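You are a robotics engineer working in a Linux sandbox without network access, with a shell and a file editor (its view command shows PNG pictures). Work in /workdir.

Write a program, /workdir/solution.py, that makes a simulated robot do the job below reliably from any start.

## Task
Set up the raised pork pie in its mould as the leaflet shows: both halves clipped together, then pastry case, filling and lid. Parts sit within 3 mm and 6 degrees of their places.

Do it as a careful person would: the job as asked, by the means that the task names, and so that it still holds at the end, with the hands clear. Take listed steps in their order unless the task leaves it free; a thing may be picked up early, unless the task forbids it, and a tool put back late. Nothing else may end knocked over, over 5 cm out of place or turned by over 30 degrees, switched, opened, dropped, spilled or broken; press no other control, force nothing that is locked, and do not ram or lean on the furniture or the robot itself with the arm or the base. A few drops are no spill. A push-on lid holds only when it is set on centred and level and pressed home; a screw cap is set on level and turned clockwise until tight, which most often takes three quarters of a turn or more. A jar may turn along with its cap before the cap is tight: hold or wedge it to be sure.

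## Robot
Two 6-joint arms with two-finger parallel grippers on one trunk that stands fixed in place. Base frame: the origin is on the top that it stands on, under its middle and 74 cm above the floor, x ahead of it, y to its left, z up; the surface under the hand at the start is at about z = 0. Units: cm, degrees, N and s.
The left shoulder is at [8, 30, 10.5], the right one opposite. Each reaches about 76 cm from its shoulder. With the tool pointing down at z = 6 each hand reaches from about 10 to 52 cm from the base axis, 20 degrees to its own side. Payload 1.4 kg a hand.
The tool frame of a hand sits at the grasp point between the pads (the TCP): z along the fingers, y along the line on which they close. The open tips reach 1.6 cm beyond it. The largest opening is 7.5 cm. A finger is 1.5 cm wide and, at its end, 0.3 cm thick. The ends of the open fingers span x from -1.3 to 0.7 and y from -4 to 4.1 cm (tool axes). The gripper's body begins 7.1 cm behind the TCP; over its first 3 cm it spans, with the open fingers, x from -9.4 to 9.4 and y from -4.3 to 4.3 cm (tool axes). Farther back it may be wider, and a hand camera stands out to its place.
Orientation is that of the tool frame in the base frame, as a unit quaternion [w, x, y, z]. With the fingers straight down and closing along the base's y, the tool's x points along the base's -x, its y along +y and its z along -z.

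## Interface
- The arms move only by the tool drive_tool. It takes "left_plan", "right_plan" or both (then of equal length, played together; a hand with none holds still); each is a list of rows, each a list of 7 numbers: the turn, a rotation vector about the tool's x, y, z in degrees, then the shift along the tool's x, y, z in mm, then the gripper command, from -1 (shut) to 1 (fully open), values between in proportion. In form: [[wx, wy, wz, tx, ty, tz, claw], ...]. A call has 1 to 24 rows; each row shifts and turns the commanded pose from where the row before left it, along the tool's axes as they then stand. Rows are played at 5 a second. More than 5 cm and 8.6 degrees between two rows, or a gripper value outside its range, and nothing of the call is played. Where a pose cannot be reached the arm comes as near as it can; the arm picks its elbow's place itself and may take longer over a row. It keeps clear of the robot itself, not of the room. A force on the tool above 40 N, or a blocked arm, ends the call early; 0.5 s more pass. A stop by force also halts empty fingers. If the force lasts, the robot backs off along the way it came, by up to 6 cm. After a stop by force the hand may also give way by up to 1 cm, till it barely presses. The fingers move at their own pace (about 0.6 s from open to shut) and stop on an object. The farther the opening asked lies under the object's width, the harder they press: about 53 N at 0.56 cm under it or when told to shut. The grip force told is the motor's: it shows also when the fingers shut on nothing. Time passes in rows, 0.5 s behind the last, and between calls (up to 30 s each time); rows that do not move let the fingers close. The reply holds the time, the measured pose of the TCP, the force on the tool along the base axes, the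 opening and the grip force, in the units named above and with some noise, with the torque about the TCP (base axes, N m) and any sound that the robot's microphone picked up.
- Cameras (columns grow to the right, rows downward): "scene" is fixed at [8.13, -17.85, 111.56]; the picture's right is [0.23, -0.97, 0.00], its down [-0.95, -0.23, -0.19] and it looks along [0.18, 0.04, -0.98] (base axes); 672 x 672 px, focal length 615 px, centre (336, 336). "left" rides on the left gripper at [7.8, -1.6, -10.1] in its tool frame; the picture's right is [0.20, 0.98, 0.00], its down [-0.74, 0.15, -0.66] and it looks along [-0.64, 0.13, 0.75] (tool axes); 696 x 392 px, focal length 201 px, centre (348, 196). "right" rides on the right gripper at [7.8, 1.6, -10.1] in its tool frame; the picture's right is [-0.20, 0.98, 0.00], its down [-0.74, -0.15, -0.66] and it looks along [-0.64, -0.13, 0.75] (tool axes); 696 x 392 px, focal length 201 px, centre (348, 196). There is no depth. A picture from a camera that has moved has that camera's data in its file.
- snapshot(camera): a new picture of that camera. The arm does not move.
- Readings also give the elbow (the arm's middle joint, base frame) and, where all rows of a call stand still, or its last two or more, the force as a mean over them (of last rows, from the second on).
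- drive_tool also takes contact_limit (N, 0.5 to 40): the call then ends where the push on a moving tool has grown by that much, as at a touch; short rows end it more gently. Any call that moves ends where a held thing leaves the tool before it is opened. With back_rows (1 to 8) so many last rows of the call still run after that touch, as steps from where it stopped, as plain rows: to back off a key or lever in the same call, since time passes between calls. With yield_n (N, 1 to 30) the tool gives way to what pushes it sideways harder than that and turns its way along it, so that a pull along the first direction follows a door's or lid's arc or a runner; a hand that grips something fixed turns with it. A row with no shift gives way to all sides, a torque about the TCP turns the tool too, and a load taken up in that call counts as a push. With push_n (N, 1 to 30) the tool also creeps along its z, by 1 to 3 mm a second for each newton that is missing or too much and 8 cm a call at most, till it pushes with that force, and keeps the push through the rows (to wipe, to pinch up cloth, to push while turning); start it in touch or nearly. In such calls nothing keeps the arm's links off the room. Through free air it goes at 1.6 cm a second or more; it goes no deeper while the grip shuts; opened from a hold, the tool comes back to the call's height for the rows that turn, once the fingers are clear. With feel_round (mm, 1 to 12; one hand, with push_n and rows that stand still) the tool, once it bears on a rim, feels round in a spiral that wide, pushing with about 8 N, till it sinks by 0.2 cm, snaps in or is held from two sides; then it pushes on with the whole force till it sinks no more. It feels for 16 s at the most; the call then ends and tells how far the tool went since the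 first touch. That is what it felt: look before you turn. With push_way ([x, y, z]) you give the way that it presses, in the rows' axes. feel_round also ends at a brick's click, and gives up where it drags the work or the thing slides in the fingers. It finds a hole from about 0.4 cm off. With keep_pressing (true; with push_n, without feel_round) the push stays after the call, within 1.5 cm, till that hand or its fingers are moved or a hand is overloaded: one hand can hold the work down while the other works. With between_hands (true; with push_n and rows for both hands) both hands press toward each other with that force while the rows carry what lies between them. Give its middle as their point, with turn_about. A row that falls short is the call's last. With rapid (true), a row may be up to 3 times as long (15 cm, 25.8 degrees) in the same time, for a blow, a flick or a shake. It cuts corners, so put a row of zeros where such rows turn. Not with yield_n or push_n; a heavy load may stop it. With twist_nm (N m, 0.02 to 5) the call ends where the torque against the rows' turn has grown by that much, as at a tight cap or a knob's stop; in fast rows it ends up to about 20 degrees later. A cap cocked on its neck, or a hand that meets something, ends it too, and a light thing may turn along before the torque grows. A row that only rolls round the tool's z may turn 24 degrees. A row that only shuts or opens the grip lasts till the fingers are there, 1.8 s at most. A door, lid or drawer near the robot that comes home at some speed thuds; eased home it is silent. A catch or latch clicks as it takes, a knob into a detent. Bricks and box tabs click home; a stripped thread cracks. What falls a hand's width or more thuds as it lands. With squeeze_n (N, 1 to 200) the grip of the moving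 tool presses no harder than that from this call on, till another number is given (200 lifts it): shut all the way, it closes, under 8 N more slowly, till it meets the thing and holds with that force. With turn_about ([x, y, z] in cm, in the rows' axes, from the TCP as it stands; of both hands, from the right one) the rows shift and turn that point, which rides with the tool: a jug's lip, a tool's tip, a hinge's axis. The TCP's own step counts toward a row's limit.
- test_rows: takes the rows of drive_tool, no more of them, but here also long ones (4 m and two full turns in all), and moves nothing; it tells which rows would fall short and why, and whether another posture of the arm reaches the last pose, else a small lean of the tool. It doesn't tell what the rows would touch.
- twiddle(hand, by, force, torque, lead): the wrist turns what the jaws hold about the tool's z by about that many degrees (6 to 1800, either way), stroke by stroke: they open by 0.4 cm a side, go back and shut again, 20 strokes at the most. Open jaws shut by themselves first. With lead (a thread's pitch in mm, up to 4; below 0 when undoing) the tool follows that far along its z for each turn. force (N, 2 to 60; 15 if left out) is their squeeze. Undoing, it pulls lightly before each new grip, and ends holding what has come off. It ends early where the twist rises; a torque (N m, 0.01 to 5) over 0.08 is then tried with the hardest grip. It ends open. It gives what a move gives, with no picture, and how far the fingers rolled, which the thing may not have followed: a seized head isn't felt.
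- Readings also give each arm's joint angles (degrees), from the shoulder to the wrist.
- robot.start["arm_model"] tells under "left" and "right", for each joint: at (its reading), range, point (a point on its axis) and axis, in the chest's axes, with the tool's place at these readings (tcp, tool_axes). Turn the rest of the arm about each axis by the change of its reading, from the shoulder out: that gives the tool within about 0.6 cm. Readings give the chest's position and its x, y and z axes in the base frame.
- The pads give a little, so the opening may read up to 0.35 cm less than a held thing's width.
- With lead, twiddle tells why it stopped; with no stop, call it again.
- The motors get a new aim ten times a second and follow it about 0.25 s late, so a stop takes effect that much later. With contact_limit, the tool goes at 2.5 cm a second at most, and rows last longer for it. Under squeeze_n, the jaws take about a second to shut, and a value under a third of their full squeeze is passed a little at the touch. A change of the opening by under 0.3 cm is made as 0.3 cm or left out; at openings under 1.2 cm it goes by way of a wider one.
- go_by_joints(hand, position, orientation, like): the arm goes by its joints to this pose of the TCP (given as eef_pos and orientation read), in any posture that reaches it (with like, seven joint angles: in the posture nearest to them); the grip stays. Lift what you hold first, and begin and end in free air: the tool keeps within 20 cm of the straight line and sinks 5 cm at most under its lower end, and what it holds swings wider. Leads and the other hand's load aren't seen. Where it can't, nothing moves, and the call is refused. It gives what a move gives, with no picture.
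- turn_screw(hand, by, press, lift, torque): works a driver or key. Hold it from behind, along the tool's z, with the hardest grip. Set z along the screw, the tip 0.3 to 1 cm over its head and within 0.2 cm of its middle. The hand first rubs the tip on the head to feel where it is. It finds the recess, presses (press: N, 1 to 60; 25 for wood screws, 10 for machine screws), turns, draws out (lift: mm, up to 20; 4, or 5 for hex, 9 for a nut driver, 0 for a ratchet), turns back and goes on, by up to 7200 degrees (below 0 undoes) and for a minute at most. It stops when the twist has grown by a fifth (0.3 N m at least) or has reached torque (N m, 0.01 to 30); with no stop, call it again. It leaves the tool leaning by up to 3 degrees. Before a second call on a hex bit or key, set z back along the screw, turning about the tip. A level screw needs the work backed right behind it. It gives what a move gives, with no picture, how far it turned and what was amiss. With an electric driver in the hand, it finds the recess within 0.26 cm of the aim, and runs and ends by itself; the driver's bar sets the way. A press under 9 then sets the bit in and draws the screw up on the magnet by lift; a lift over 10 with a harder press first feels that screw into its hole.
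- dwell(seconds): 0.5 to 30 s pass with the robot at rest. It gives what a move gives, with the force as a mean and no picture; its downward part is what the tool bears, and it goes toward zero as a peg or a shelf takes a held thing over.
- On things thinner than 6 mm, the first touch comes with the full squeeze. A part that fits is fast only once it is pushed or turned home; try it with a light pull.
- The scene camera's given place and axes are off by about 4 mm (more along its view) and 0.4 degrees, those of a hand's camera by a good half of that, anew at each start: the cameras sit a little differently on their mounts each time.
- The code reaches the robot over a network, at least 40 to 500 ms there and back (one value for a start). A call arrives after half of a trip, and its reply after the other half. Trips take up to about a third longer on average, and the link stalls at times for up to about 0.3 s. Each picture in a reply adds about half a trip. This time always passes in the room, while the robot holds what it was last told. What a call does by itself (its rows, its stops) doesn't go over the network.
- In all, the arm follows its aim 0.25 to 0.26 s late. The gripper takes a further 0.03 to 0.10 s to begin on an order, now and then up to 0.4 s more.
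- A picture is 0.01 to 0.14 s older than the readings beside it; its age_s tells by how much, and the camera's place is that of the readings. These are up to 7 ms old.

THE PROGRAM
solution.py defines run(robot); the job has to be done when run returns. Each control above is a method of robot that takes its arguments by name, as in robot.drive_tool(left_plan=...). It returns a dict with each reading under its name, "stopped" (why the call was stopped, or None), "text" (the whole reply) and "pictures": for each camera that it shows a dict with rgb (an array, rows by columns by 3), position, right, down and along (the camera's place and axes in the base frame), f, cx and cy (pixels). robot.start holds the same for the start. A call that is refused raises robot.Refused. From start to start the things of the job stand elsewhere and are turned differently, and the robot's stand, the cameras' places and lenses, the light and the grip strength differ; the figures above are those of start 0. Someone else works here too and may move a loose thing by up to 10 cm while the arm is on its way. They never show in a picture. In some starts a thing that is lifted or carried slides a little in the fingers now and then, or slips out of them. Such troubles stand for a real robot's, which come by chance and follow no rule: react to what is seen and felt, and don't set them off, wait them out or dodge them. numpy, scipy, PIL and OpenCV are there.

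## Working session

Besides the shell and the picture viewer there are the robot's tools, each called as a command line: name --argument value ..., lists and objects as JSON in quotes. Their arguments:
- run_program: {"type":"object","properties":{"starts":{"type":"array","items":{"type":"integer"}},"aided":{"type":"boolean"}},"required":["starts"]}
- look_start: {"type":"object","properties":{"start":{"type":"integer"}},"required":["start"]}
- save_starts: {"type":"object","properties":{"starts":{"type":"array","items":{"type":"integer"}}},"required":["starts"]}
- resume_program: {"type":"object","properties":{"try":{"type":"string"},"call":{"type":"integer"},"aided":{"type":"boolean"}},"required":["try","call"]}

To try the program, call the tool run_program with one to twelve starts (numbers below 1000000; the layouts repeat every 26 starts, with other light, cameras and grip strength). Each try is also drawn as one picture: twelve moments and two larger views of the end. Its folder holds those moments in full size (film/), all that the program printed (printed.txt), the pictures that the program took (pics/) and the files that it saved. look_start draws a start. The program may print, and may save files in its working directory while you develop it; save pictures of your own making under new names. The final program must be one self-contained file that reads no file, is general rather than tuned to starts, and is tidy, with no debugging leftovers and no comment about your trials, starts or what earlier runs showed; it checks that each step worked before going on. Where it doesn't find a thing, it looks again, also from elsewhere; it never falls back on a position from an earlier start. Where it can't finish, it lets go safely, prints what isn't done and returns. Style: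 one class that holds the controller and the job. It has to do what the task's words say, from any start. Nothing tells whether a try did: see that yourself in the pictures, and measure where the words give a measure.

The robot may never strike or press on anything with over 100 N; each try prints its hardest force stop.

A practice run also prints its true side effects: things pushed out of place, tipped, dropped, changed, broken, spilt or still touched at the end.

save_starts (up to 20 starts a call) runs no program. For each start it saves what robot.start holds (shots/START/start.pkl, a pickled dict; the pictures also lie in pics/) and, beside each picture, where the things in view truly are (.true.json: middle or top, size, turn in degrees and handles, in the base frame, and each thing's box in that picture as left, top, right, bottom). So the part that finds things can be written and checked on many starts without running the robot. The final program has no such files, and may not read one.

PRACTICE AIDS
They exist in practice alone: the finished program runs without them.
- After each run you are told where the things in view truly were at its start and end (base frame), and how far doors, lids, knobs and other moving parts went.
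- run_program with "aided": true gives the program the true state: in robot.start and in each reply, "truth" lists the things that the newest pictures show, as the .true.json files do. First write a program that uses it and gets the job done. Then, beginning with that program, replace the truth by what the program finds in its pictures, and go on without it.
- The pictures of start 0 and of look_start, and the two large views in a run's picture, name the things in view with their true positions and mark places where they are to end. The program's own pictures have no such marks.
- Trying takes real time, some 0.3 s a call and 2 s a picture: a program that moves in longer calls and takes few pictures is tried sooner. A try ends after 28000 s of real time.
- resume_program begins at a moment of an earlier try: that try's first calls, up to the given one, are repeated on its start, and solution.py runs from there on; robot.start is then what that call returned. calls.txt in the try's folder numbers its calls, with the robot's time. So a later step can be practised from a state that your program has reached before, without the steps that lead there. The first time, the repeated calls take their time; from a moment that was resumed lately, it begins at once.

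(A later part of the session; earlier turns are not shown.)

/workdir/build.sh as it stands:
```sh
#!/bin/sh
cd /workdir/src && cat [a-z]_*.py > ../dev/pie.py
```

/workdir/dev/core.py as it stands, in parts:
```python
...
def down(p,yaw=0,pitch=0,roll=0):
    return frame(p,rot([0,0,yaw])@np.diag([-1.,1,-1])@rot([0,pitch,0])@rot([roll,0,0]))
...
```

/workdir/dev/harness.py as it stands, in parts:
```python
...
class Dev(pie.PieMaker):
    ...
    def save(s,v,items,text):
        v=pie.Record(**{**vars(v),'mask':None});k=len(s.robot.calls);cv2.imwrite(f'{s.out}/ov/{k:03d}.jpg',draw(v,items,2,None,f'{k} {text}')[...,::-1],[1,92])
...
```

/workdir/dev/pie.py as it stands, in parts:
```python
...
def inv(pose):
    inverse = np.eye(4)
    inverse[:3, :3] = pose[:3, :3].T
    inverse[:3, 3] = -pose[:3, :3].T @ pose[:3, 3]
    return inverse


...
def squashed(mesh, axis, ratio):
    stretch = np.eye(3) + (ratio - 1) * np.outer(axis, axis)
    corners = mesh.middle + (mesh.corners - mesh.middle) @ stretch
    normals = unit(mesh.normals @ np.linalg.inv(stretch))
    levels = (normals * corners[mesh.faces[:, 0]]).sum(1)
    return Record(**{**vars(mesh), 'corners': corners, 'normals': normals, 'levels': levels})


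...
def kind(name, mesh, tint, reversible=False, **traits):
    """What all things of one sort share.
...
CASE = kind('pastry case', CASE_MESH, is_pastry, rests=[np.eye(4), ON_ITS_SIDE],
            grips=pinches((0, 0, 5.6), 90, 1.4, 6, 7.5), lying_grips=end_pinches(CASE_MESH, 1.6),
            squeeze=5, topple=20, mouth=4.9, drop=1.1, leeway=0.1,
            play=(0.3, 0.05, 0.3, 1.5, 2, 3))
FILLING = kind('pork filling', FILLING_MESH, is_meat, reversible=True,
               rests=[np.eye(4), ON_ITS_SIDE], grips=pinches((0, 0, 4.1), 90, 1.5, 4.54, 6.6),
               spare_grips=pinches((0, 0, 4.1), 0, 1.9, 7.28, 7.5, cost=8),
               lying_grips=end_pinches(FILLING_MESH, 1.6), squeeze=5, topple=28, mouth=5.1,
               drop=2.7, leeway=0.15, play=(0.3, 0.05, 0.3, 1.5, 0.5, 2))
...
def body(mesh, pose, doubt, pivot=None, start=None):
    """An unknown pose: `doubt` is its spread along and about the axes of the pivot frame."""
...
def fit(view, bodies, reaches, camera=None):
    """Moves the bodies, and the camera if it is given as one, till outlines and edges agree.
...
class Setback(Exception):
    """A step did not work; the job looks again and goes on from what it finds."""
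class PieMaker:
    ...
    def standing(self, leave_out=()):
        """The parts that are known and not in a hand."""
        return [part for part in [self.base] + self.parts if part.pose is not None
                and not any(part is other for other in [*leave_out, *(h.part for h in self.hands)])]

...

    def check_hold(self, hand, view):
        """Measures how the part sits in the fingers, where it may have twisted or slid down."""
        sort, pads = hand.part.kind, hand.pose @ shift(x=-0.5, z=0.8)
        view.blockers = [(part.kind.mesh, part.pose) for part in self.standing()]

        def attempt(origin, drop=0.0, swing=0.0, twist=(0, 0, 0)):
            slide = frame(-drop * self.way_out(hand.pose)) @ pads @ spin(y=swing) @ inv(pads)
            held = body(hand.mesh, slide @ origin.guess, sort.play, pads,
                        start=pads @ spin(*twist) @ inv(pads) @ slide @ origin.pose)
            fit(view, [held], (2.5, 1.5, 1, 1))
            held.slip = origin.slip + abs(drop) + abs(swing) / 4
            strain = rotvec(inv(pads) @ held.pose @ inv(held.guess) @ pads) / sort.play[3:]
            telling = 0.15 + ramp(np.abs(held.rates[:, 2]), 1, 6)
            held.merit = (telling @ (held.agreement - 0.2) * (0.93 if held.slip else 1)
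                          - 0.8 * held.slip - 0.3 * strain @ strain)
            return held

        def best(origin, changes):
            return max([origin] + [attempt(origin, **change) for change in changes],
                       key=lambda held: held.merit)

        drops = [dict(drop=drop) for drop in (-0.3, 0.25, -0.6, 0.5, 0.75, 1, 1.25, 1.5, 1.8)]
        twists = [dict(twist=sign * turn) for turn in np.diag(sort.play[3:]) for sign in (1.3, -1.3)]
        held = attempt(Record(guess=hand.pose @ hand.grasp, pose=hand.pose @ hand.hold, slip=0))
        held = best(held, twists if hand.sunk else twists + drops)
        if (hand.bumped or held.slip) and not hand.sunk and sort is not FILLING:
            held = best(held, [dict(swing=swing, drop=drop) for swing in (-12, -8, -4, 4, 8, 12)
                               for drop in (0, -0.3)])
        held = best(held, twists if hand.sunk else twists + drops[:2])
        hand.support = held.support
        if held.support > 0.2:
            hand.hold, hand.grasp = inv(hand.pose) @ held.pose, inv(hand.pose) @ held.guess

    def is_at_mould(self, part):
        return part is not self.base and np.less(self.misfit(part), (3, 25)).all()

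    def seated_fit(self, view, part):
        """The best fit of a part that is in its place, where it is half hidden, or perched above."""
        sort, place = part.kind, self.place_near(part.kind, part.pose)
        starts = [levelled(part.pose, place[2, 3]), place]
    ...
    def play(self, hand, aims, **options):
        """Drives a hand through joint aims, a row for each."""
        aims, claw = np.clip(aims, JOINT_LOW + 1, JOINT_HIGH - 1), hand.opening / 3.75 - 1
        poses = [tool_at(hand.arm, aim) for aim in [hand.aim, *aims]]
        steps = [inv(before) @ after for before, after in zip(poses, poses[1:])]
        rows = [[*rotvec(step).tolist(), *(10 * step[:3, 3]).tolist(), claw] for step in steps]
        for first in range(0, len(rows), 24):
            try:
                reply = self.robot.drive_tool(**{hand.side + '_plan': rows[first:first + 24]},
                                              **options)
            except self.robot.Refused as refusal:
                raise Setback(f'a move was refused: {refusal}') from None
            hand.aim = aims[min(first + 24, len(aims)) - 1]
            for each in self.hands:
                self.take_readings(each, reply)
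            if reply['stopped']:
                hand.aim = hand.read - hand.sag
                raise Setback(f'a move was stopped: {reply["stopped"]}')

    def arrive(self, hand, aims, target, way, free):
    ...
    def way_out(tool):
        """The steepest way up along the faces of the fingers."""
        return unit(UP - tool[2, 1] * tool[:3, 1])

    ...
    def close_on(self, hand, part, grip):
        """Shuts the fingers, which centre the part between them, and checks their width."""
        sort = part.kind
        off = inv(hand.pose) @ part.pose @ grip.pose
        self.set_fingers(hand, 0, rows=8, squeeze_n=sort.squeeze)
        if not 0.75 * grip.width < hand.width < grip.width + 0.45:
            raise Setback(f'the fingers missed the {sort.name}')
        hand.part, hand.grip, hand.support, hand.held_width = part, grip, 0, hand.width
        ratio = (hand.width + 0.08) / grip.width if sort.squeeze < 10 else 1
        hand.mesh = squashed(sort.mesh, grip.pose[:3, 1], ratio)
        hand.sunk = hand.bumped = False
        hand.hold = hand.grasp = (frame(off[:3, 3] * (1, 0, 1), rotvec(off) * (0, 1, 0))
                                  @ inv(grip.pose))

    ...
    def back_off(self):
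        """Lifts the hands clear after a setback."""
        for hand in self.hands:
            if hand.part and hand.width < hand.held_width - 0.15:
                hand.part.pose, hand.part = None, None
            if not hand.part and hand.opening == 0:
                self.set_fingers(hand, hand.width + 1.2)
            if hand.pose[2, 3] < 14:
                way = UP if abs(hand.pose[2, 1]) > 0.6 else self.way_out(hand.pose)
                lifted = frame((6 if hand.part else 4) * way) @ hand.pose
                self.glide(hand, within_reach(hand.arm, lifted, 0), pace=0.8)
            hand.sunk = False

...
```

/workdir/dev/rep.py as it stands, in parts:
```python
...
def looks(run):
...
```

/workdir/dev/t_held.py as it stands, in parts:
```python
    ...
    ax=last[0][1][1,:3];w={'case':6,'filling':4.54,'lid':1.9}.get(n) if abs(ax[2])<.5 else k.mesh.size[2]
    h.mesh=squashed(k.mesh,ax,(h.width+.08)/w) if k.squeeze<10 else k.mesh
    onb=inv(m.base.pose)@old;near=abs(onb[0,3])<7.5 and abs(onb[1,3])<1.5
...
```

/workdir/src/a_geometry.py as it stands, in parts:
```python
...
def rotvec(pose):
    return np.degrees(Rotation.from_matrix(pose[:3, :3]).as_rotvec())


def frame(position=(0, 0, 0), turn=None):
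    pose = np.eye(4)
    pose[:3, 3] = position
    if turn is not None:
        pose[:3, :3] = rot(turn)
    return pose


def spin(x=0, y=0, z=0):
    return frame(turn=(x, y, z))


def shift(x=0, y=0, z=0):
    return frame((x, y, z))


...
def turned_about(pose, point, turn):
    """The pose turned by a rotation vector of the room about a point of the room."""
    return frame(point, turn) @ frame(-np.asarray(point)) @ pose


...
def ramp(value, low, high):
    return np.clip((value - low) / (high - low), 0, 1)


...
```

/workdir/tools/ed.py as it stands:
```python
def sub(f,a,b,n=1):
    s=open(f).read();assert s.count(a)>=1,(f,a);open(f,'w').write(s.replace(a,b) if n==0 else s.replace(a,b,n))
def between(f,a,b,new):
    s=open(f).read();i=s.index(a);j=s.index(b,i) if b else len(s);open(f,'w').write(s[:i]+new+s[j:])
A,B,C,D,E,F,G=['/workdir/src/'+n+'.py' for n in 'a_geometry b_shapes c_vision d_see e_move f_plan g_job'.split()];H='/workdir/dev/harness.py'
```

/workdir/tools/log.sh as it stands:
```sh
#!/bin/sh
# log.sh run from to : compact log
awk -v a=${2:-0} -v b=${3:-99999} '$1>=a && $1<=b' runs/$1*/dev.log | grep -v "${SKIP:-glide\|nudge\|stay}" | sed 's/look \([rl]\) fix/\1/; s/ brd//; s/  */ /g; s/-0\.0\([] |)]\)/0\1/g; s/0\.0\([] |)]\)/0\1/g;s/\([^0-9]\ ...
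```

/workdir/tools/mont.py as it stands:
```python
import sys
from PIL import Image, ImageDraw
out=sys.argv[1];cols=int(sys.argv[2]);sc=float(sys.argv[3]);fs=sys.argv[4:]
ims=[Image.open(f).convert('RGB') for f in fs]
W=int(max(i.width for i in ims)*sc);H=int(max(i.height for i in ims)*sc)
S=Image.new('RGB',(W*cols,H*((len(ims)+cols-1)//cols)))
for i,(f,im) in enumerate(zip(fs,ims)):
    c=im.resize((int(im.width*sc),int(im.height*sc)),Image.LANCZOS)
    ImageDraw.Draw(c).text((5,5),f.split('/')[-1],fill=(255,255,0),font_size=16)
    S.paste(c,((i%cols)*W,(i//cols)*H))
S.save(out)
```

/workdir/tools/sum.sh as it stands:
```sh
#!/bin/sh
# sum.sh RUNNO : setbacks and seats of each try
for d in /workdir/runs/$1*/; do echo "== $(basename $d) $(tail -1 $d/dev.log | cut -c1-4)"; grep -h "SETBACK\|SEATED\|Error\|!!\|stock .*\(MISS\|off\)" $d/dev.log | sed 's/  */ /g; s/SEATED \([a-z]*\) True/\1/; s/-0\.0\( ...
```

run_program --starts '[3,10,5]' --aided true

```text
start 3: the program ran to its end; ended at 901 s after 316 calls; force stops 0; side effects: none; picture: runs/028_start3/film.png
truly, at the start (base frame, cm): mould half middle [25.1, 0.3, 4.1], turned -43.0 degrees; mould half middle [38.7, -3.2, 4.1], turned -92.0 degrees; mould clip middle [24.5, -9.0, 4.3], turned -90.0 degrees; mould clip middle [24.5, -35.0, 4.3], turned -90.0 degrees; pastry case middle [44.9, -34.2, 4.3], turned -161.0 degrees; pork filling middle [25.6, -52.3, 2.7], turned 173.0 degrees; pastry lid middle [33.5, -42.0, 3.7], turned -90.0 degrees; mould base middle [34.0, -22.0, 1.9], turned -90.0 degrees; red prep board middle [34.0, -22.0, 1.8], turned -90.0 degrees; pork pie leaflet middle [62.4, -24.7, 13.3], turned -87.0 degrees
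truly, at the end (base frame, cm): mould half middle [35.7, -21.9, 4.4], turned -90.0 degrees; mould half middle [32.3, -22.1, 4.4], turned 90.0 degrees; mould clip middle [34.0, -28.2, 4.6], turned -90.0 degrees; mould clip middle [34.0, -15.8, 4.6], turned 90.0 degrees; pastry case middle [34.1, -22.0, 5.0], turned -90.0 degrees; pastry lid middle [34.2, -22.1, 8.6], turned -91.0 degrees
The pie is set up.

start 10: the program ran to its end; ended at 613 s after 249 calls; force stops 0; side effects: none; picture: runs/028_start10/film.png
truly, at the start (base frame, cm): mould half middle [36.4, -1.0, 3.8], turned -69.0 degrees; mould half middle [42.8, -20.6, 4.1], turned 98.0 degrees; mould clip middle [19.5, -14.0, 4.3], turned -90.0 degrees; mould clip middle [19.5, -40.0, 4.3], turned -90.0 degrees; pastry case middle [41.2, -49.1, 4.3], turned -179.0 degrees; pork filling middle [19.3, -47.2, 3.6], turned 91.0 degrees; pastry lid middle [28.5, -47.0, 3.7], turned -90.0 degrees; mould base middle [29.0, -27.0, 1.9], turned -90.0 degrees; red prep board middle [29.0, -27.0, 1.8], turned -90.0 degrees
truly, at the end (base frame, cm): mould half middle [30.6, -27.0, 4.4], turned -89.0 degrees; mould half middle [27.3, -27.0, 4.4], turned 91.0 degrees; mould clip middle [28.9, -20.8, 4.6], turned 90.0 degrees; mould clip middle [29.0, -33.1, 4.6], turned -90.0 degrees; pastry case middle [29.0, -27.1, 5.0], turned -91.0 degrees; pastry lid middle [29.0, -27.3, 8.6], turned -92.0 degrees
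The pie is set up.

start 5: the program ran to its end; ended at 666 s after 266 calls; force stops 0; side effects: none; picture: runs/028_start5/film.png
truly, at the start (base frame, cm): mould half middle [13.4, -15.4, 3.7], turned -165.0 degrees; mould half middle [40.3, -20.6, 4.1], turned -117.0 degrees; mould clip middle [19.5, -24.0, 4.3], turned -90.0 degrees; mould clip middle [19.5, -50.0, 4.3], turned -90.0 degrees; pastry case middle [40.0, -33.9, 4.3], turned -36.0 degrees; pork filling middle [19.3, -62.5, 3.6], turned 51.0 degrees; pastry lid middle [28.5, -57.0, 3.7], turned -90.0 degrees; mould base middle [29.0, -37.0, 1.9], turned -90.0 degrees; red prep board middle [29.0, -37.0, 1.8], turned -90.0 degrees; pork pie leaflet middle [57.1, -37.4, 13.3], turned -88.0 degrees
truly, at the end (base frame, cm): mould half middle [27.2, -37.0, 4.4], turned 90.0 degrees; mould half middle [30.6, -37.0, 4.4], turned -90.0 degrees; mould clip middle [28.9, -30.8, 4.6], turned 90.0 degrees; mould clip middle [28.9, -43.1, 4.6], turned -90.0 degrees; pastry case middle [29.0, -36.9, 5.0], turned -89.0 degrees; pastry lid middle [29.1, -37.0, 8.6], turned -90.0 degrees
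The pie is set up.
```

```bash
cd /workdir && tools/sum.sh 028 | head -70
```

```text
== 028_start10 249 
 35 half s.41 .17 .5 [.19 .02 .30|0 0 .5] T (0 -.05 0 0/0)
 70 half s.39 .12 .7 [.10 -.02 .30|.1 .1 -179.3] T (0 .15 0 -1/0) (0 .05 0 -1/0)
112 clip s.40 .10 2.3 [-6.19 -.09 .30|-.1 -.1 177.7] T (-.05 -.1 0 0/0)
149 clip s.33 .09 1.0 [6.06 -.02 .30|0 0 -1.0] T (-.05 -.1 0 0/0) (-.05 0 0 0/0)
187 case s.62 .04 .3 [.03 .03 .70|.1 -.1 -.3] T (.1 0 0 0/0)
219 filling s.27 .33 .2 [-.09 .32 1.20|0 0 .2] T (.1 -.1 .1 -6/0)
246 lid s.42 .22 1.2 [.22 -.02 5.60|0 0 -1.2] TRUE hal(0 -.05 0 1/0) hal(0 -.05 0 1/0) cli(-.05 -.1 0 0/0) cli(-.05 0 0 0/0) cas(.1 0 0 -1/0) fil(.1 0 .1 -6/0) lid(.3 0 .1 -2/0)
== 028_start3 316 
 7 stock half off [ 1. -3. .] -1 (0, 0) half off [ 1. -2. -.] 0 (0, 0) clip off [ 1. -2. -.] -1 (0, 0) clip off [ 1. -2. .] 2 (0, 0) case off [ 1. -3. -.] -1 (0, 0) filling MISSING lid off [ 1. -2. .] -0 (0, 0)
 38 half s.58 .06 .2 [.00 .06 .30|0 0 -.2] T (-.1 .05 0 0/0)
 42 stock half off [ 1. -2. -.] 0 (0, 0) clip off [ 1. -2. -.] -1 (0, 0) clip off [ 1. -2. .] 2 (0, 0) case off [ 1. -3. -.] -1 (0, 0) filling off [ 2. -2. .] -53 (74, 25) lid off [ 1. -2. .] -0 (0, 0)
 78 half s.52 .07 .4 [-.03 -.05 .30|0 0 179.6] T (-.1 .15 0 -1/0) (0 -.05 0 -1/0)
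 81 stock clip off [ 1. -2. -.] -1 (0, 0) clip off [ 1. -2. .] 2 (0, 0) case off [ 1. -3. -.] -1 (0, 0) filling off [ 2. -2. .] -53 (74, 25) lid off [ 1. -2. .] -0 (0, 0)
116 clip s.60 .09 1.1 [6.17 -.09 .30|.1 0 -1.0] T (.05 -.1 0 0/0)
120 stock clip off [ 1. -2. .] 2 (0, 0) case off [ 1. -3. -.] -1 (0, 0) filling off [ 2. -2. .] -53 (74, 25) lid off [ 1. -2. .] -0 (0, 0)
158 clip s.54 .13 .5 [-6.28 -.02 .30|0 0 179.5] T (.05 -.1 0 0/0) (-.05 0 0 0/0)
162 stock case off [ 1. -3. -.] -1 (0, 0) filling off [ 2. -2. .] -53 (74, 25) lid off [ 1. -2. .] -0 (0, 0)
212 case s.65 .14 .9 [-.05 .13 .70|-.1 -.2 179.1] T (0 .1 0 -1/0)
216 stock filling off [ 2. -2. .] -53 (74, 25) lid off [ 1. -2. .] -0 (0, 0)
245 stock filling off [ 1. -3. -.] -2 (0, 0) lid off [ 1. -2. .] -0 (0, 0)
279 filling s.33 .04 .6 [.03 .03 1.20|0 0 -.6] T (.1 .1 .1 -1/0)
282 stock lid off [ 1. -2. .] -0 (0, 0)
313 lid s.51 .13 1.1 [.05 .12 5.60|.1 0 -1.1] TRUE hal(-.1 .05 0 0/0) hal(.1 -.05 0 0/0) cli(.05 0 0 0/0) cli(-.05 0 0 0/0) cas(0 .1 0 0/0) fil(.1 .1 .1 -1/0) lid(.1 .2 .1 -1/0)
== 028_start5 266 
 39 half s.57 .10 .7 [-.05 -.08 .30|.1 0 179.3] T (.1 -.05 0 -1/0)
 69 half s.55 .04 .4 [.02 -.01 .30|0 0 -.4] T (.1 -.05 0 -1/0) (0 .05 0 -1/0)
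108 clip s.58 .05 .2 [-6.20 -.01 .30|.1 .1 179.9] T (-.05 0 0 0/0)
141 clip s.50 .09 1.1 [6.09 -.07 .30|0 0 -1.1] T (-.05 0 0 0/0) (-.05 -.1 0 -1/0)
179 case s.64 .06 .2 [-.00 .06 .70|-.1 -.1 -179.8] T (0 0 0 0/0)
237 filling s.35 .07 .6 [.01 .07 1.20|0 0 .6] T (-.1 .1 .1 0/0)
263 lid s.55 .07 .6 [-.04 .06 5.60|0 0 -.6] TRUE hal(0 -.15 0 0/0) hal(0 -.05 0 0/0) cli(-.05 -.1 0 0/0) cli(-.05 -.1 0 0/0) cas(-.1 0 0 1/0) fil(-.1 .1 .1 0/0) lid(0 .1 .1 0/0)
```

```bash
cd /workdir && SKIP=stay tools/log.sh 028_start10 189 250 | sed 's/SLID\[[^]]*\]//; s/ half [^ ]*\[[^]]*\]//g' | cut -c1-190; python3 tools/mont.py /tmp/m.png 2 0.6 runs/028_start10/ov/{206,209,212,219}.jpg 2>&1 | tail -1; ls runs/028_start10/ov | tail -24 | tr '\n' ' '
```

```text
190 glide r 2 [-11. -51. 17.] miss [-.35 -.41 .33]
191 stock
191 take filling right 2.8 [.54 -.00 4.18|15.7 0 179.3] [-53. -12. 130. 54. 5. 33.]
193 glide r 2 [ 19. -46. 12.] miss [-.41 .29 -.13]
194 r .73 .84
194 inspect filling .50 [20.41 -9.69 1.50|0 0 -176.7] e(0 -.2 0 2 0/0)
194 take filling right 2.8 [.54 -.00 4.18|15.7 0 179.3] [-53. -11. 129. 53. 5. 33.]
195 glide r 1 [ 19. -46. 9.] miss [-.11 .07 -.09]
196 r .11 .80 filling .47/1.0[20.28 -9.62 -176.6] e(.1 -.1 0 2 0/0)
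197 glide r 1 [ 19. -46. 6.] miss [-.12 .07 -.26]
198 r .12 .80 filling .53/1.0[20.21 -9.68 -178.0] e(0 0 0 1 0/0)
199 nudge J2 -.93(-.04)
200 r .02 .80 filling .54/1.0[20.19 -9.69 -178.3] e(0 0 0 1 0/0)
201 fingers 0 -> 4.45 3.1 N
202 glide r 1 [ 19. -46. 9.] miss [-.05 -.02 -.1 ]
203 r .14 .83 held .62 at [20.22 -9.76 2.92|-.1 -.4 -178.9] e(0 0 0 0 0/0) Fz-2.7 
207 glide r 4 [ 29. -27. 14.] miss [ .01 -.07 .02]
208 r .66 .85 held .36 at [-.85 -.05 7.68|-.2 -.7 .8] e(0 .1 0 6 1/1) Fz-1.8  base .80/.5[.04 -.01 .3] base .80/.5[.04 -.01 .3] half .45/.4[.02 -.02 -
209 glide r 1 [ 29. -27. 13.] miss [-.03 -.12 .04]
210 r .07 .86 held .37 at [.15 -.04 6.98|1.2 -.1 .4] e(-.1 .1 0 5 1/1) Fz.8  base .74/.5[.05 .01 .1] base .74/.5[.05 .01 .1] half .36/.4[.02 -.02 -178
211 nudge J1 .00(+.17) J4 -.28(-.02) J5 -.31(+.01)
212 r .03 .85 held .37 at [-.05 .06 6.98|1.3 .4 .4] e(-.1 .1 0 5 1/2) Fz-.6  base .73/.5[.01 .01 .2] base .73/.5[.01 .01 .2] half .36/.4[.02 -.02 -17
213 nudge J1 .00(-.20) J2 3.44(+.01) J3 .00(-.19) J4 .00(+.30) J5 .00(-.16) J6 .00(-.28)
214 r .07 .86 held .39 at [-.02 -.10 5.72|-2.0 -.1 .6] e(0 .1 .1 6 2/2) Fz-.5  base .66/.5[.04 .01 .1] base .66/.5[.04 .01 .1] half .37/.4[.02 -.01 
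215 glide r 1 [ 29. -27. 10.] miss [-.06 . .01]
216 r .06 .87 held .46 at [-.04 -.10 3.92|-.1 .1 -.1] e(0 .1 .1 6 0/0) Fz-1.6  base .66/.6[.04 .01 .3] base .66/.6[.04 .01 .3] half .40/.4[.02 -.01 
217 fingers 5.74 -> 5.7 0 N
218 glide r 1 [ 29. -27. 14.] miss [.15 .05 .18]
219 r .07 .86 base .75/.5[.02 -.00 .2] e(0 0 -.1 0 0/0)
219 inspect filling .00 [-.07 .32 2.71|-.1 .1 .4] e(.4 .2 0 6 0/0)
219 SEATED filling True s.27 .33 .2 [-.09 .32 1.20|0 0 .2] TRUE hal(0 -.05 0 1/0) hal(0 -.05 0 1/0) cli(-.05 -.1 0 0/0) cli(-.05 0 0 0/0) cas(.1 0 0 -1/0) fil(.1 -.1 .1 -6/0)
222 glide r 2 [-11. -51. 17.] miss [-.14 -.26 .27]
223 stock
223 take lid right 1.9 [-.25 -.43 3.18|5.2 -9.1 59.8] [-36. 3. 117. 50. -1. -7.]
225 glide r 2 [ 28. -46. 11.] miss [-.32 .16 -.17]
226 r .64 .85
226 inspect lid .51 [20.01 -.55 2.30|0 0 -.2] e(0 0 0 -0 0/0)
226 take lid right 1.9 [-.25 -.43 3.18|5.2 -9.1 59.8] [-36. 3. 117. 50. -1. -6.]
227 glide r 1 [ 28. -46. 8.] miss [-.16 .04 -.24]
228 r .07 .84 lid .51/1.0[20.01 -.55 -.2] e(-.1 0 0 -0 0/0)
229 glide r 1 [ 28. -46. 5.] miss [-.08 .01 -.07]
230 r .09 .87 lid .46/.9[19.99 -.57 -.2] e(-.1 0 0 -0 0/0)
231 r .02 .86 lid .47/.9[19.98 -.55 -.1] e(-.1 0 0 -0 0/0)
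232 fingers 0 -> 1.77 4.2 N
233 glide r 1 [ 28. -46. 8.] miss [-.03 .05 -.27]
234 r .05 .85 held .18 at [19.83 -.54 3.58|.2 .1 -.3] e(.1 .2 .1 1 0/1) Fz-1.7
236 glide r 3 [ 28. -26. 12.] miss [.01 .05 .04]
237 r .79 .85 held .20 at [-.92 .08 8.18|.1 -1.1 .8] e(0 .3 0 1 1/1) Fz.4  base .76/.7[.06 .05 0] base .76/.7[.06 .05 0]
238 glide r 1 [ 28. -26. 12.] miss [-.04 .09 .02]
239 r .05 .86 held .21 at [-.07 -.04 7.86|.1 .5 .1] e(0 .4 .1 1 0/1) Fz.1  base .80/.7[.07 .05 0] base .80/.7[.07 .05 0]
240 glide r 1 [ 28. -26. 12.] miss [.04 .06 .08]
241 r .05 .86 held .24 at [.02 .07 7.01|1.1 -.3 0] e(0 .4 0 2 1/2) Fz.2  base .80/.6[.05 .06 0] base .80/.6[.05 .06 0] c
242 nudge J2 3.49(-.41) J3 .00(+.23) J4 .00(-.26)
243 r .07 .86 held .26 at [.02 -.02 5.70|-1.2 -.4 -.1] e(0 .4 0 2 1/0) Fz2.7  base .74/.7[.05 .06 0] base .74/.7[.05 .06 0] half .39/.6[.04 -.13 -17
244 fingers 3.1 -> 3.13 0 N
245 glide r 1 [ 28. -26. 14.] miss [.15 .02 .06]
246 r .15 .86 base .81/.6[.05 .05 0] e(0 -.1 -.1 0 0/0)
246 inspect lid .52 [.28 .03 7.11|-.1 .1 -1.2] e(0 .1 -.1 1 0/0)
246 SEATED lid True s.42 .22 1.2 [.22 -.02 5.60|0 0 -1.2] TRUE hal(0 -.05 0 1/0) hal(0 -.05 0 1/0) cli(-.05 -.1 0 0/0) cli(-.05 0 0 0/0) cas(.1 0 0 -1/0) fil(.1 0 .1 -6/0) lid(.3 0 .1 -2/0)
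248 glide r 2 [-11. -51. 17.] miss [-. -.06 .24]
249 stock
FileNotFoundError: [Errno 2] No such file or directory: 'runs/028_start10/ov/206.jpg'
191.jpg 194.jpg 196.jpg 198.jpg 200.jpg 203.jpg 208.jpg 210.jpg 212.jpg 214.jpg 216.jpg 219.jpg 223.jpg 226.jpg 228.jpg 230.jpg 231.jpg 234.jpg 237.jpg 239.jpg 241.jpg 243.jpg 246.jpg 249.jpg 
```

```bash
cd /workdir && cat tools/zoom.py | head -20; python3 - <<'E'
from PIL import Image
ims=[Image.open(f'/workdir/runs/028_start10/ov/{k}.jpg').crop((480,150,940,550)) for k in (203,208,212,219,234,237,241,246)]
S=Image.new('RGB',(460*4,800))
for i,m in enumerate(ims):S.paste(m,(i%4*460,i//4*400))
S.save('/tmp/m.png')
E
```

```text
import sys,numpy as np,cv2
from PIL import Image,ImageDraw
# out cols width gamma file:x0,y0,x1,y1 ...
out=sys.argv[1];cols=int(sys.argv[2]);W=int(sys.argv[3]);g=float(sys.argv[4]);cs=[]
for it in sys.argv[5:]:
    f,b=it.split(':');b=[int(x) for x in b.split(',')]
    im=Image.open(f).convert('RGB').crop(b);im=Image.fromarray((255*(np.asarray(im)/255.)**g).astype(np.uint8));s=W/im.width
    c=im.resize((W,int(im.height*s)),Image.BICUBIC);ImageDraw.Draw(c).text((5,5),f.split('/')[-1],fill=(255,255,0),font_size=16);cs.append(c)
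H=max(c.height for c in cs);S=Image.new('RGB',(W*cols,H*((len(cs)+cols-1)//cols)))
for i,c in enumerate(cs): S.paste(c,((i%cols)*W,(i//cols)*H))
S.save(out)
```

View /tmp/m.png

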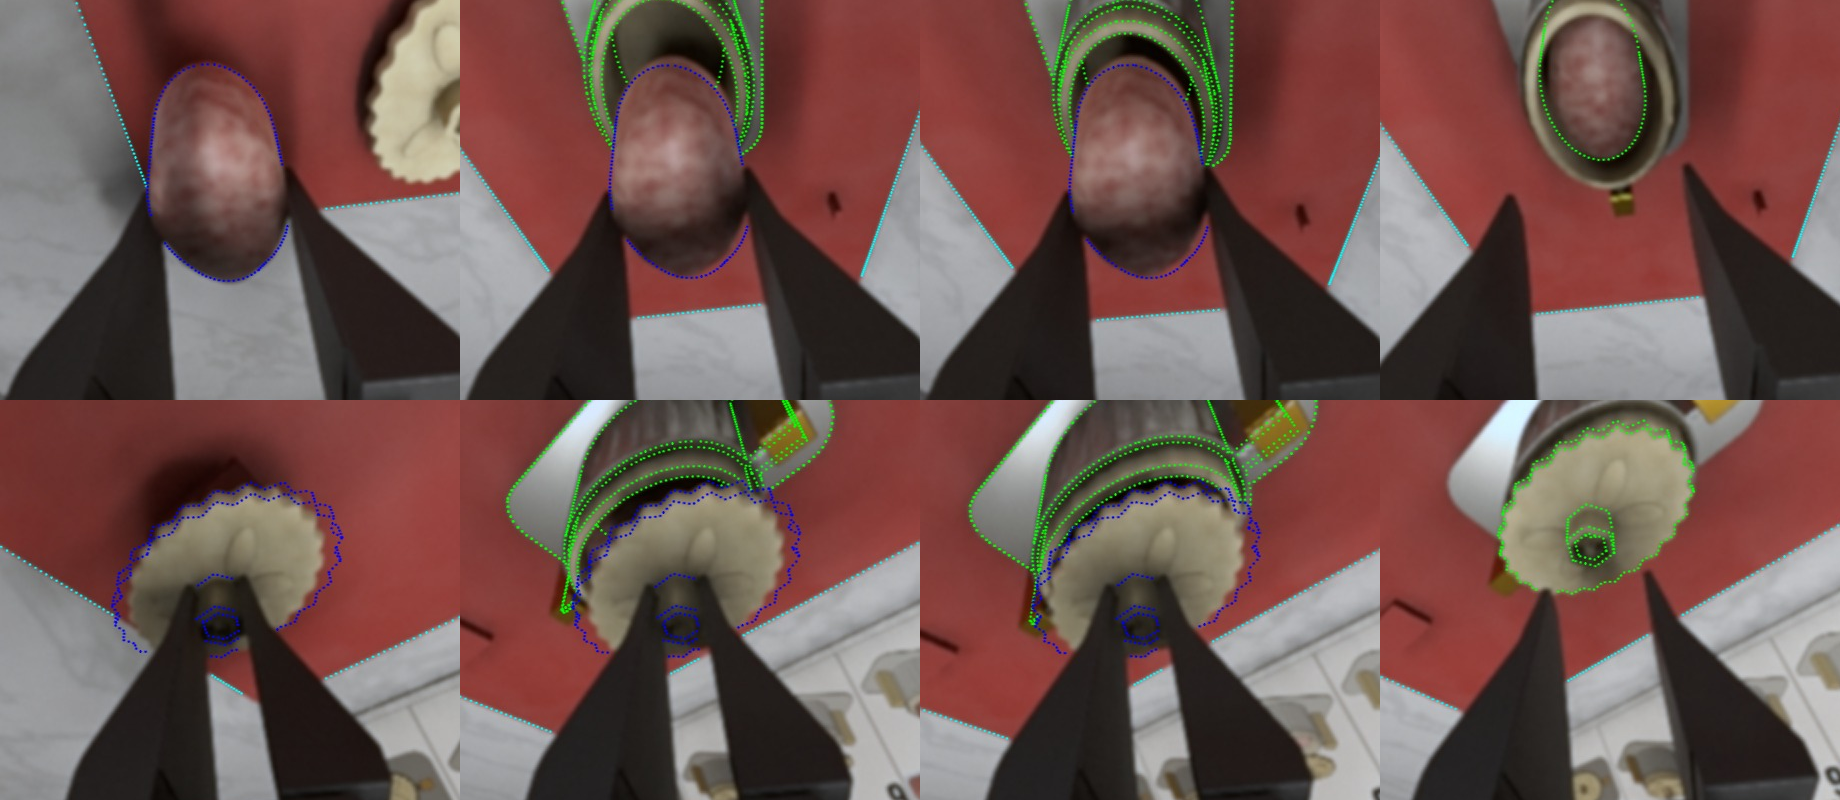

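```bash
cd /workdir/dev && cat rep.py; cat > t_sq.py <<'E'
from rep import *
import os
for d in sorted(glob.glob('/workdir/runs/02[0-9]*')):
  if not os.path.exists(d+'/states.pkl'):continue
  seen=set()
  for c,m,h,v,T,s in looks(d[14:]):
    if not h.part:continue
    k=h.part.kind;n=k.name.split()[1]
    if n not in sys.argv[1:] or (n,round(h.width,1)) in seen:continue
    seen.add((n,round(h.width,1)));ax=s['grasp'][1,:3];out=[]
    v.blockers=[(p.kind.mesh,p.pose) for p in m.standing()]
    for r in (.8,.83,.86,.89,.92,.95,.98,1):
        b=body(squashed(k.mesh,ax,r),h.pose@s['grasp'],(.1,.1,.1,2,2,2));fit(v,[b],(4,2.5,1.5,1,1));out.append(b.support)
    print(d[14:],c,n,h.width,ax.round(1),np.array(out))
E
OMP_NUM_THREADS=1 timeout 550 python3 t_sq.py lid filling case 2>&1 | tail -50
```

```text
"""replay helper: world(run) -> iterate looks with a PieMaker set to the recorded state"""
import sys,pickle,glob
from dbg import *
class Fake:
    def __init__(s,st):s.start=st
KK={k.name.split()[1]:k for k in(BASE,HALF,CLIP,CASE,FILLING,LID)}
def looks(run):
    d=glob.glob(f'/workdir/runs/{run}')+glob.glob(f'/workdir/runs/{run}*');d=d[0];st,calls=pickle.load(open(d+'/calls.pkl','rb'));m=PieMaker(Fake(st))
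    for s in pickle.load(open(d+'/states.pkl','rb')):
        r=calls[s['call']-1][2]
        if s['side'] not in r.get('pictures',{}):continue
        h=[h for h in m.hands if h.side==s['side']][0];m.board=s['board'];todo=list(s['parts'])
        for o in m.hands:o.part=None
        for p in [m.base]+m.parts:
            e=next((e for e in todo if e[0]==p.kind.name.split()[1]),None);p.pose,p.placed=None,False
            if e:p.pose,p.placed=e[1:];todo=[x for x in todo if x is not e]
        h.pose,h.width,h.mount=s['tool'],s['width'],inv(s['tool'])@s['cam'];h.read=joints_for(h.arm,h.pose);h.offset=np.zeros(6)
        v=view_of(r['pictures'][s['side']],m.gains[s['side']]);v.pose=s['cam'];v.covers=v.blockers=[]
        v.riders=[(a,inv(h.mount)@b) for a,b in m.hand_covers(h)]
        if s['held']:
            k=KK[s['held'][0]];h.part=next(p for p in m.parts if p.kind is k and p.pose is None);h.hold=inv(h.pose)@s['held'][1];h.grasp=s['grasp'];h.mesh=k.mesh;h.sunk=h.bumped=False
        yield s['call'],m,h,v,r.get('truth'),s
020_start12 172 case 5.16 [-0. -1.  0.] [0.4  0.51 0.62 0.61 0.5  0.45 0.37 0.35]
020_start12 222 filling 4.38 [0. 1. 0.] [0.15 0.19 0.19 0.22 0.4  0.55 0.6  0.54]
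020_start12 252 lid 1.57 [ 0.9 -0.5  0. ] [0.4  0.49 0.63 0.57 0.42 0.33 0.31 0.3 ]
020_start14 193 case 5.18 [-0. -1.  0.] [0.37 0.37 0.57 0.58 0.43 0.43 0.34 0.28]
022_start0 151 case 5.18 [-0. -1.  0.] [0.4  0.48 0.61 0.55 0.46 0.4  0.33 0.31]
022_start0 182 filling 3.97 [ 0.  0. -1.] [0.15 0.16 0.18 0.19 0.29 0.39 0.41 0.34]
022_start0 209 filling 4.42 [0. 1. 0.] [0.18 0.26 0.34 0.38 0.44 0.59 0.68 0.66]
022_start0 240 lid 1.54 [-0.9  0.5  0. ] [0.4  0.55 0.56 0.37 0.29 0.28 0.27 0.25]
022_start8 173 case 5.3 [-0. -1.  0.] [0.33 0.47 0.51 0.55 0.44 0.42 0.38 0.35]
023_start16 213 case 5.06 [0. 1. 0.] [0.37 0.52 0.6  0.43 0.37 0.35 0.31 0.3 ]
024_start16 177 case 5.19 [0. 1. 0.] [0.33 0.43 0.57 0.57 0.44 0.35 0.32 0.32]
024_start16 212 filling 7.04 [1. 0. 0.] [0.3  0.32 0.34 0.41 0.54 0.53 0.39 0.35]
024_start16 240 filling 4.47 [0. 1. 0.] [0.17 0.19 0.26 0.4  0.37 0.59 0.67 0.65]
024_start16 273 lid 1.65 [-0.9  0.5  0. ] [0.29 0.33 0.45 0.54 0.46 0.38 0.27 0.26]
024_start2 197 case 5.17 [0. 1. 0.] [0.45 0.49 0.61 0.57 0.46 0.41 0.32 0.32]
024_start21 222 case 5.17 [0. 1. 0.] [0.31 0.42 0.55 0.52 0.34 0.29 0.26 0.26]
024_start21 273 filling 4.41 [0. 1. 0.] [0.14 0.18 0.22 0.36 0.42 0.54 0.61 0.53]
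024_start21 335 lid 1.67 [-0.9 -0.5  0. ] [0.26 0.28 0.3  0.42 0.48 0.39 0.26 0.24]
026_start1 199 case 5.1 [0. 1. 0.] [0.38 0.51 0.62 0.51 0.44 0.34 0.34 0.32]
026_start1 248 filling 4.38 [0. 1. 0.] [0.21 0.25 0.43 0.45 0.53 0.71 0.71 0.6 ]
026_start1 291 lid 1.65 [-0.9 -0.5  0. ] [0.31 0.36 0.47 0.57 0.53 0.42 0.3  0.29]
026_start2 245 case 5.17 [0. 1. 0.] [0.4  0.51 0.59 0.55 0.44 0.37 0.32 0.31]
026_start2 362 filling 3.94 [ 0.  0. -1.] [0.14 0.14 0.23 0.28 0.35 0.41 0.51 0.44]
026_start2 391 filling 4.45 [0. 1. 0.] [0.16 0.18 0.28 0.38 0.43 0.53 0.72 0.68]
026_start2 403 filling 4.35 [-0.  1. -0.] [0.25 0.27 0.29 0.31 0.28 0.38 0.33 0.31]
026_start2 425 lid 1.53 [-0.9  0.5  0. ] [0.42 0.57 0.59 0.42 0.32 0.28 0.25 0.25]
028_start10 163 case 5.12 [-0. -1.  0.] [0.3  0.43 0.47 0.39 0.31 0.24 0.21 0.23]
028_start10 203 filling 4.45 [-0. -1.  0.] [0.17 0.2  0.33 0.37 0.39 0.5  0.63 0.63]
028_start10 208 filling 4.39 [-0. -1.  0.] [0.26 0.28 0.29 0.28 0.26 0.32 0.35 0.33]
028_start10 234 lid 1.51 [-0.9  0.5  0. ] [0.33 0.48 0.44 0.32 0.24 0.21 0.18 0.18]
028_start3 173 case 5.16 [0. 1. 0.] [0.37 0.41 0.58 0.49 0.4  0.39 0.36 0.32]
028_start3 232 filling 4.41 [-0. -1.  0.] [0.19 0.2  0.28 0.39 0.48 0.65 0.72 0.58]
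028_start3 259 filling 4.46 [0. 1. 0.] [0.31 0.31 0.32 0.35 0.36 0.47 0.53 0.57]
028_start3 293 lid 1.62 [-0.9  0.5  0. ] [0.32 0.36 0.49 0.54 0.43 0.32 0.3  0.29]
028_start5 155 case 5.18 [-0. -1.  0.] [0.37 0.48 0.59 0.56 0.39 0.39 0.33 0.3 ]
028_start5 194 filling 4.42 [-0. -1.  0.] [0.2  0.24 0.32 0.36 0.44 0.64 0.68 0.6 ]
028_start5 217 filling 4.46 [0. 1. 0.] [0.16 0.23 0.35 0.46 0.44 0.64 0.74 0.7 ]
028_start5 251 lid 1.65 [-0.9  0.5  0. ] [0.34 0.36 0.4  0.52 0.48 0.38 0.29 0.28]
```

```bash
cd /workdir && grep -h "fingers 0 ->" runs/02[4-8]*/dev.log | awk '$5<0.8{print $5}' | sort | uniq -c | tr '\n' ' '; PYTHONPATH=tools python3 - <<'E'
from ed import *
between(D,"    def check_hold(self, hand, view):","    def is_at_mould",'''    def check_hold(self, hand, view):
        """Measures how the part sits in the fingers, where it may have twisted or slid down."""
        sort, pads = hand.part.kind, hand.pose @ shift(x=-0.5, z=0.8)
        view.blockers = [(part.kind.mesh, part.pose) for part in self.standing()]
        if sort.squeeze < 10:
            hand.mesh = squashed(sort.mesh, hand.grasp[1, :3], (hand.width + 0.08) / hand.grip.width)

        def attempt(origin, drop=0.0, swing=0.0, roll=0.0, twist=(0, 0, 0)):
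            slide = frame(-drop * self.way_out(hand.pose)) @ pads @ spin(y=swing) @ inv(pads)
            slide = turned_about(slide, pads[:3, 3], roll * self.way_out(hand.pose))
            held = body(hand.mesh, slide @ origin.guess, sort.play, pads,
                        start=pads @ spin(*twist) @ inv(pads) @ slide @ origin.pose)
            fit(view, [held], (2.5, 1.5, 1, 1))
            held.slip = origin.slip + abs(drop) + abs(swing) / 4 + abs(roll) / 8
            strain = rotvec(inv(pads) @ held.pose @ inv(held.guess) @ pads) / sort.play[3:]
            telling = 0.15 + ramp(np.abs(held.rates[:, 2]), 1, 6)
            held.merit = (telling @ (held.agreement - 0.2) * (0.93 if held.slip else 1)
                          - 0.8 * held.slip - 0.3 * strain @ strain)
            return held

        def best(origin, changes):
            return max([origin] + [attempt(origin, **change) for change in changes],
                       key=lambda held: held.merit)

        drops = [dict(drop=drop) for drop in (-0.3, 0.25, -0.6, 0.5, 0.75, 1, 1.25, 1.5, 1.8)]
        twists = [dict(twist=sign * turn) for turn in np.diag(sort.play[3:]) for sign in (1.3, -1.3)]
        if sort in (CASE, FILLING):
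            twists += [dict(roll=-5.5), dict(roll=5.5)]
        held = attempt(Record(guess=hand.pose @ hand.grasp, pose=hand.pose @ hand.hold, slip=0))
        held = best(held, twists if hand.sunk else twists + drops)
        if (hand.bumped or held.slip) and not hand.sunk and sort is not FILLING:
            held = best(held, [dict(swing=swing, drop=drop) for swing in (-12, -8, -4, 4, 8, 12)
                               for drop in (0, -0.3)])
        held = best(held, twists if hand.sunk else twists + drops[:2])
        hand.support = held.support
        if held.support > 0.2:
            hand.hold, hand.grasp = inv(hand.pose) @ held.pose, inv(hand.pose) @ held.guess

''')
sub(G,'''        hand.part, hand.grip, hand.support, hand.held_width = part, grip, 0, hand.width
        ratio = (hand.width + 0.08) / grip.width if sort.squeeze < 10 else 1
        hand.mesh = squashed(sort.mesh, grip.pose[:3, 1], ratio)
''','''        hand.part, hand.grip, hand.mesh, hand.support = part, grip, sort.mesh, 0
''')
sub(G,'''            if hand.part and hand.width < hand.held_width - 0.15:
                hand.part.pose, hand.part = None, None
''','')
sub(E,'''            if reply['stopped']:
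                hand.aim = hand.read - hand.sag
                raise Setback(f'a move was stopped: {reply["stopped"]}')
''','''            stop = reply['stopped'] or ''
            if stop:
                hand.aim = hand.read - hand.sag
            if hand.part and ('left the tool' in stop or hand.width < 0.5 * hand.grip.width):
                lost, hand.part, hand.part_was = hand.part, None, None
                lost.pose = None
                raise Setback(f'the {lost.kind.name} has slipped out')
            if stop:
                raise Setback(f'a move was stopped: {stop}')
''')
sub(E,"lost, hand.part, hand.part_was = hand.part, None, None","lost, hand.part = hand.part, None")
sub('/workdir/dev/t_held.py',"    h.mesh=squashed(k.mesh,ax,(h.width+.08)/w) if k.squeeze<10 else k.mesh","    h.grip=Record(width=w)")
E
./build.sh; cd dev; export OMP_NUM_THREADS=1; (V=1 ONLY=filling timeout 550 python3 t_held.py '02*' 2>&1 | tail -14) & (ONLY=lid timeout 550 python3 t_held.py '02*' 2>&1 | tail -6 > /tmp/lid.txt; ONLY=case timeout 400 python3 t_held.py '02[4-8]*' 2>&1 | tail -4 >> /tmp/lid.txt); wait; cat /tmp/lid.txt
```

```text
      1 0.22       5 0.24      10 0.26       3 0.27       1 0.31       1 0.32 020_start12 [-0.15  0.08 -0.28] [0.02 0.04 0.13]
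022_start0 [-0.02  0.02 -0.02] [ 0.01  0.02 -0.05]
024_start16 [-0.06  0.06 -0.03] [ 0.01  0.05 -0.05]
024_start21 [-0.3  -0.05 -0.11] [ 0.02 -0.04 -0.01]
026_start1 [ 0.18 -0.02  0.03] [ 0.07 -0.01 -0.  ]
026_start2 [ 0.1   0.   -0.05] [ 0.06  0.   -0.  ]
028_start10 [-0.11 -0.05  0.04] [ 0.11 -0.02  0.07]
028_start3 [-0.08 -0.11  0.03] [-0.08 -0.11  0.03]
028_start5 [ 0.01  0.05 -0.01] [ 0.01  0.05 -0.01]
(0, np.False_) 39 rms [0.15 0.06 0.1  1.98 1.94] max [0.32 0.17 0.32 5.8  6.14] bias z -0.04
(0, np.True_) 18 rms [0.16 0.06 0.11 2.46 2.14] max [0.41 0.14 0.34 5.93 6.56] bias z -0.03
(1, np.False_) 39 rms [0.08 0.06 0.07 0.87 0.65] max [0.17 0.17 0.19 1.59 1.33] bias z 0.01
(1, np.True_) 18 rms [0.07 0.05 0.07 0.78 1.56] max [0.12 0.11 0.14 1.38 4.98] bias z 0.01
(0, np.False_) 48 rms [0.16 0.12 0.05 0.87 0.48] max [0.39 0.25 0.11 2.94 1.35] bias z -0.03
(1, np.False_) 48 rms [0.16 0.12 0.05 0.55 0.37] max [0.43 0.26 0.11 1.62 0.72] bias z -0.03
(0, np.False_) 50 rms [0.06 0.07 0.05 0.56 0.53] max [0.11 0.16 0.1  1.03 1.22] bias z 0.02
(0, np.True_) 25 rms [0.07 0.05 0.06 0.62 0.57] max [0.15 0.1  0.1  1.31 0.92] bias z 0.03
(1, np.False_) 50 rms [0.04 0.07 0.05 0.45 0.52] max [0.08 0.16 0.1  1.01 1.08] bias z 0.02
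(1, np.True_) 25 rms [0.06 0.05 0.05 0.54 0.55] max [0.14 0.11 0.1  1.27 0.94] bias z 0.02
```

```bash
cd /workdir/dev; export OMP_NUM_THREADS=1; V=1 ONLY=lid PLAY="[None,(.3,.05,.3,1.5,1.5,2),(.15,.15,.15,1.5,1.5,2),(.3,.3,.1,1.5,1.5,2)]" timeout 550 python3 t_held.py '02*' 2>&1 | tail -16
```

```text
020_start12 [-0.1  -0.07 -0.  ] [-0.09 -0.07 -0.01] [-0.08 -0.06 -0.02] [-0.09 -0.06 -0.02] [-0.09 -0.06 -0.02]
022_start0 [ 0.07 -0.22  0.  ] [ 0.06 -0.22 -0.  ] [ 0.08 -0.19 -0.06] [ 0.06 -0.2  -0.03] [ 0.05 -0.21 -0.02]
024_start16 [-0.06 -0.13 -0.03] [-0.06 -0.13 -0.03] [ 0.02 -0.03 -0.17] [ 0.01 -0.05 -0.14] [-0.   -0.07 -0.11]
024_start21 [ 0.2  -0.01 -0.04] [ 0.17 -0.01 -0.05] [ 0.15  0.03 -0.09] [ 0.16  0.02 -0.08] [ 0.16  0.02 -0.07]
026_start1 [ 0.2   0.07 -0.09] [ 0.2   0.07 -0.09] [ 0.17  0.13 -0.16] [ 0.18  0.1  -0.13] [ 0.18  0.09 -0.12]
026_start2 [-0.08 -0.09 -0.02] [-0.08 -0.09 -0.02] [-0.07 -0.08 -0.03] [-0.07 -0.09 -0.03] [-0.06 -0.09 -0.03]
028_start10 [-0.37 -0.    0.01] [-0.39  0.    0.03] [-0.42 -0.04  0.07] [-0.41 -0.03  0.06] [-0.41 -0.03  0.06]
028_start3 [-0.08 -0.14 -0.05] [-0.08 -0.13 -0.06] [-0.06 -0.1  -0.11] [-0.06 -0.11 -0.1 ] [-0.06 -0.11 -0.1 ]
028_start5 [-0.07 -0.06 -0.06] [-0.07 -0.06 -0.06] [-0.03 -0.   -0.15] [-0.04 -0.01 -0.13] [-0.05 -0.02 -0.11]
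(0, np.False_) 48 rms [0.16 0.12 0.05 0.87 0.48] max [0.39 0.25 0.11 2.94 1.35] bias z -0.03
(1, np.False_) 48 rms [0.16 0.12 0.05 0.55 0.37] max [0.43 0.26 0.11 1.62 0.72] bias z -0.03
(2, np.False_) 48 rms [0.16 0.1  0.11 0.51 0.34] max [0.45 0.24 0.25 1.49 0.74] bias z -0.08
(3, np.False_) 48 rms [0.15 0.11 0.09 0.55 0.36] max [0.45 0.26 0.21 1.59 0.81] bias z -0.06
(4, np.False_) 48 rms [0.15 0.11 0.08 0.56 0.36] max [0.45 0.26 0.19 1.75 0.77] bias z -0.06
```

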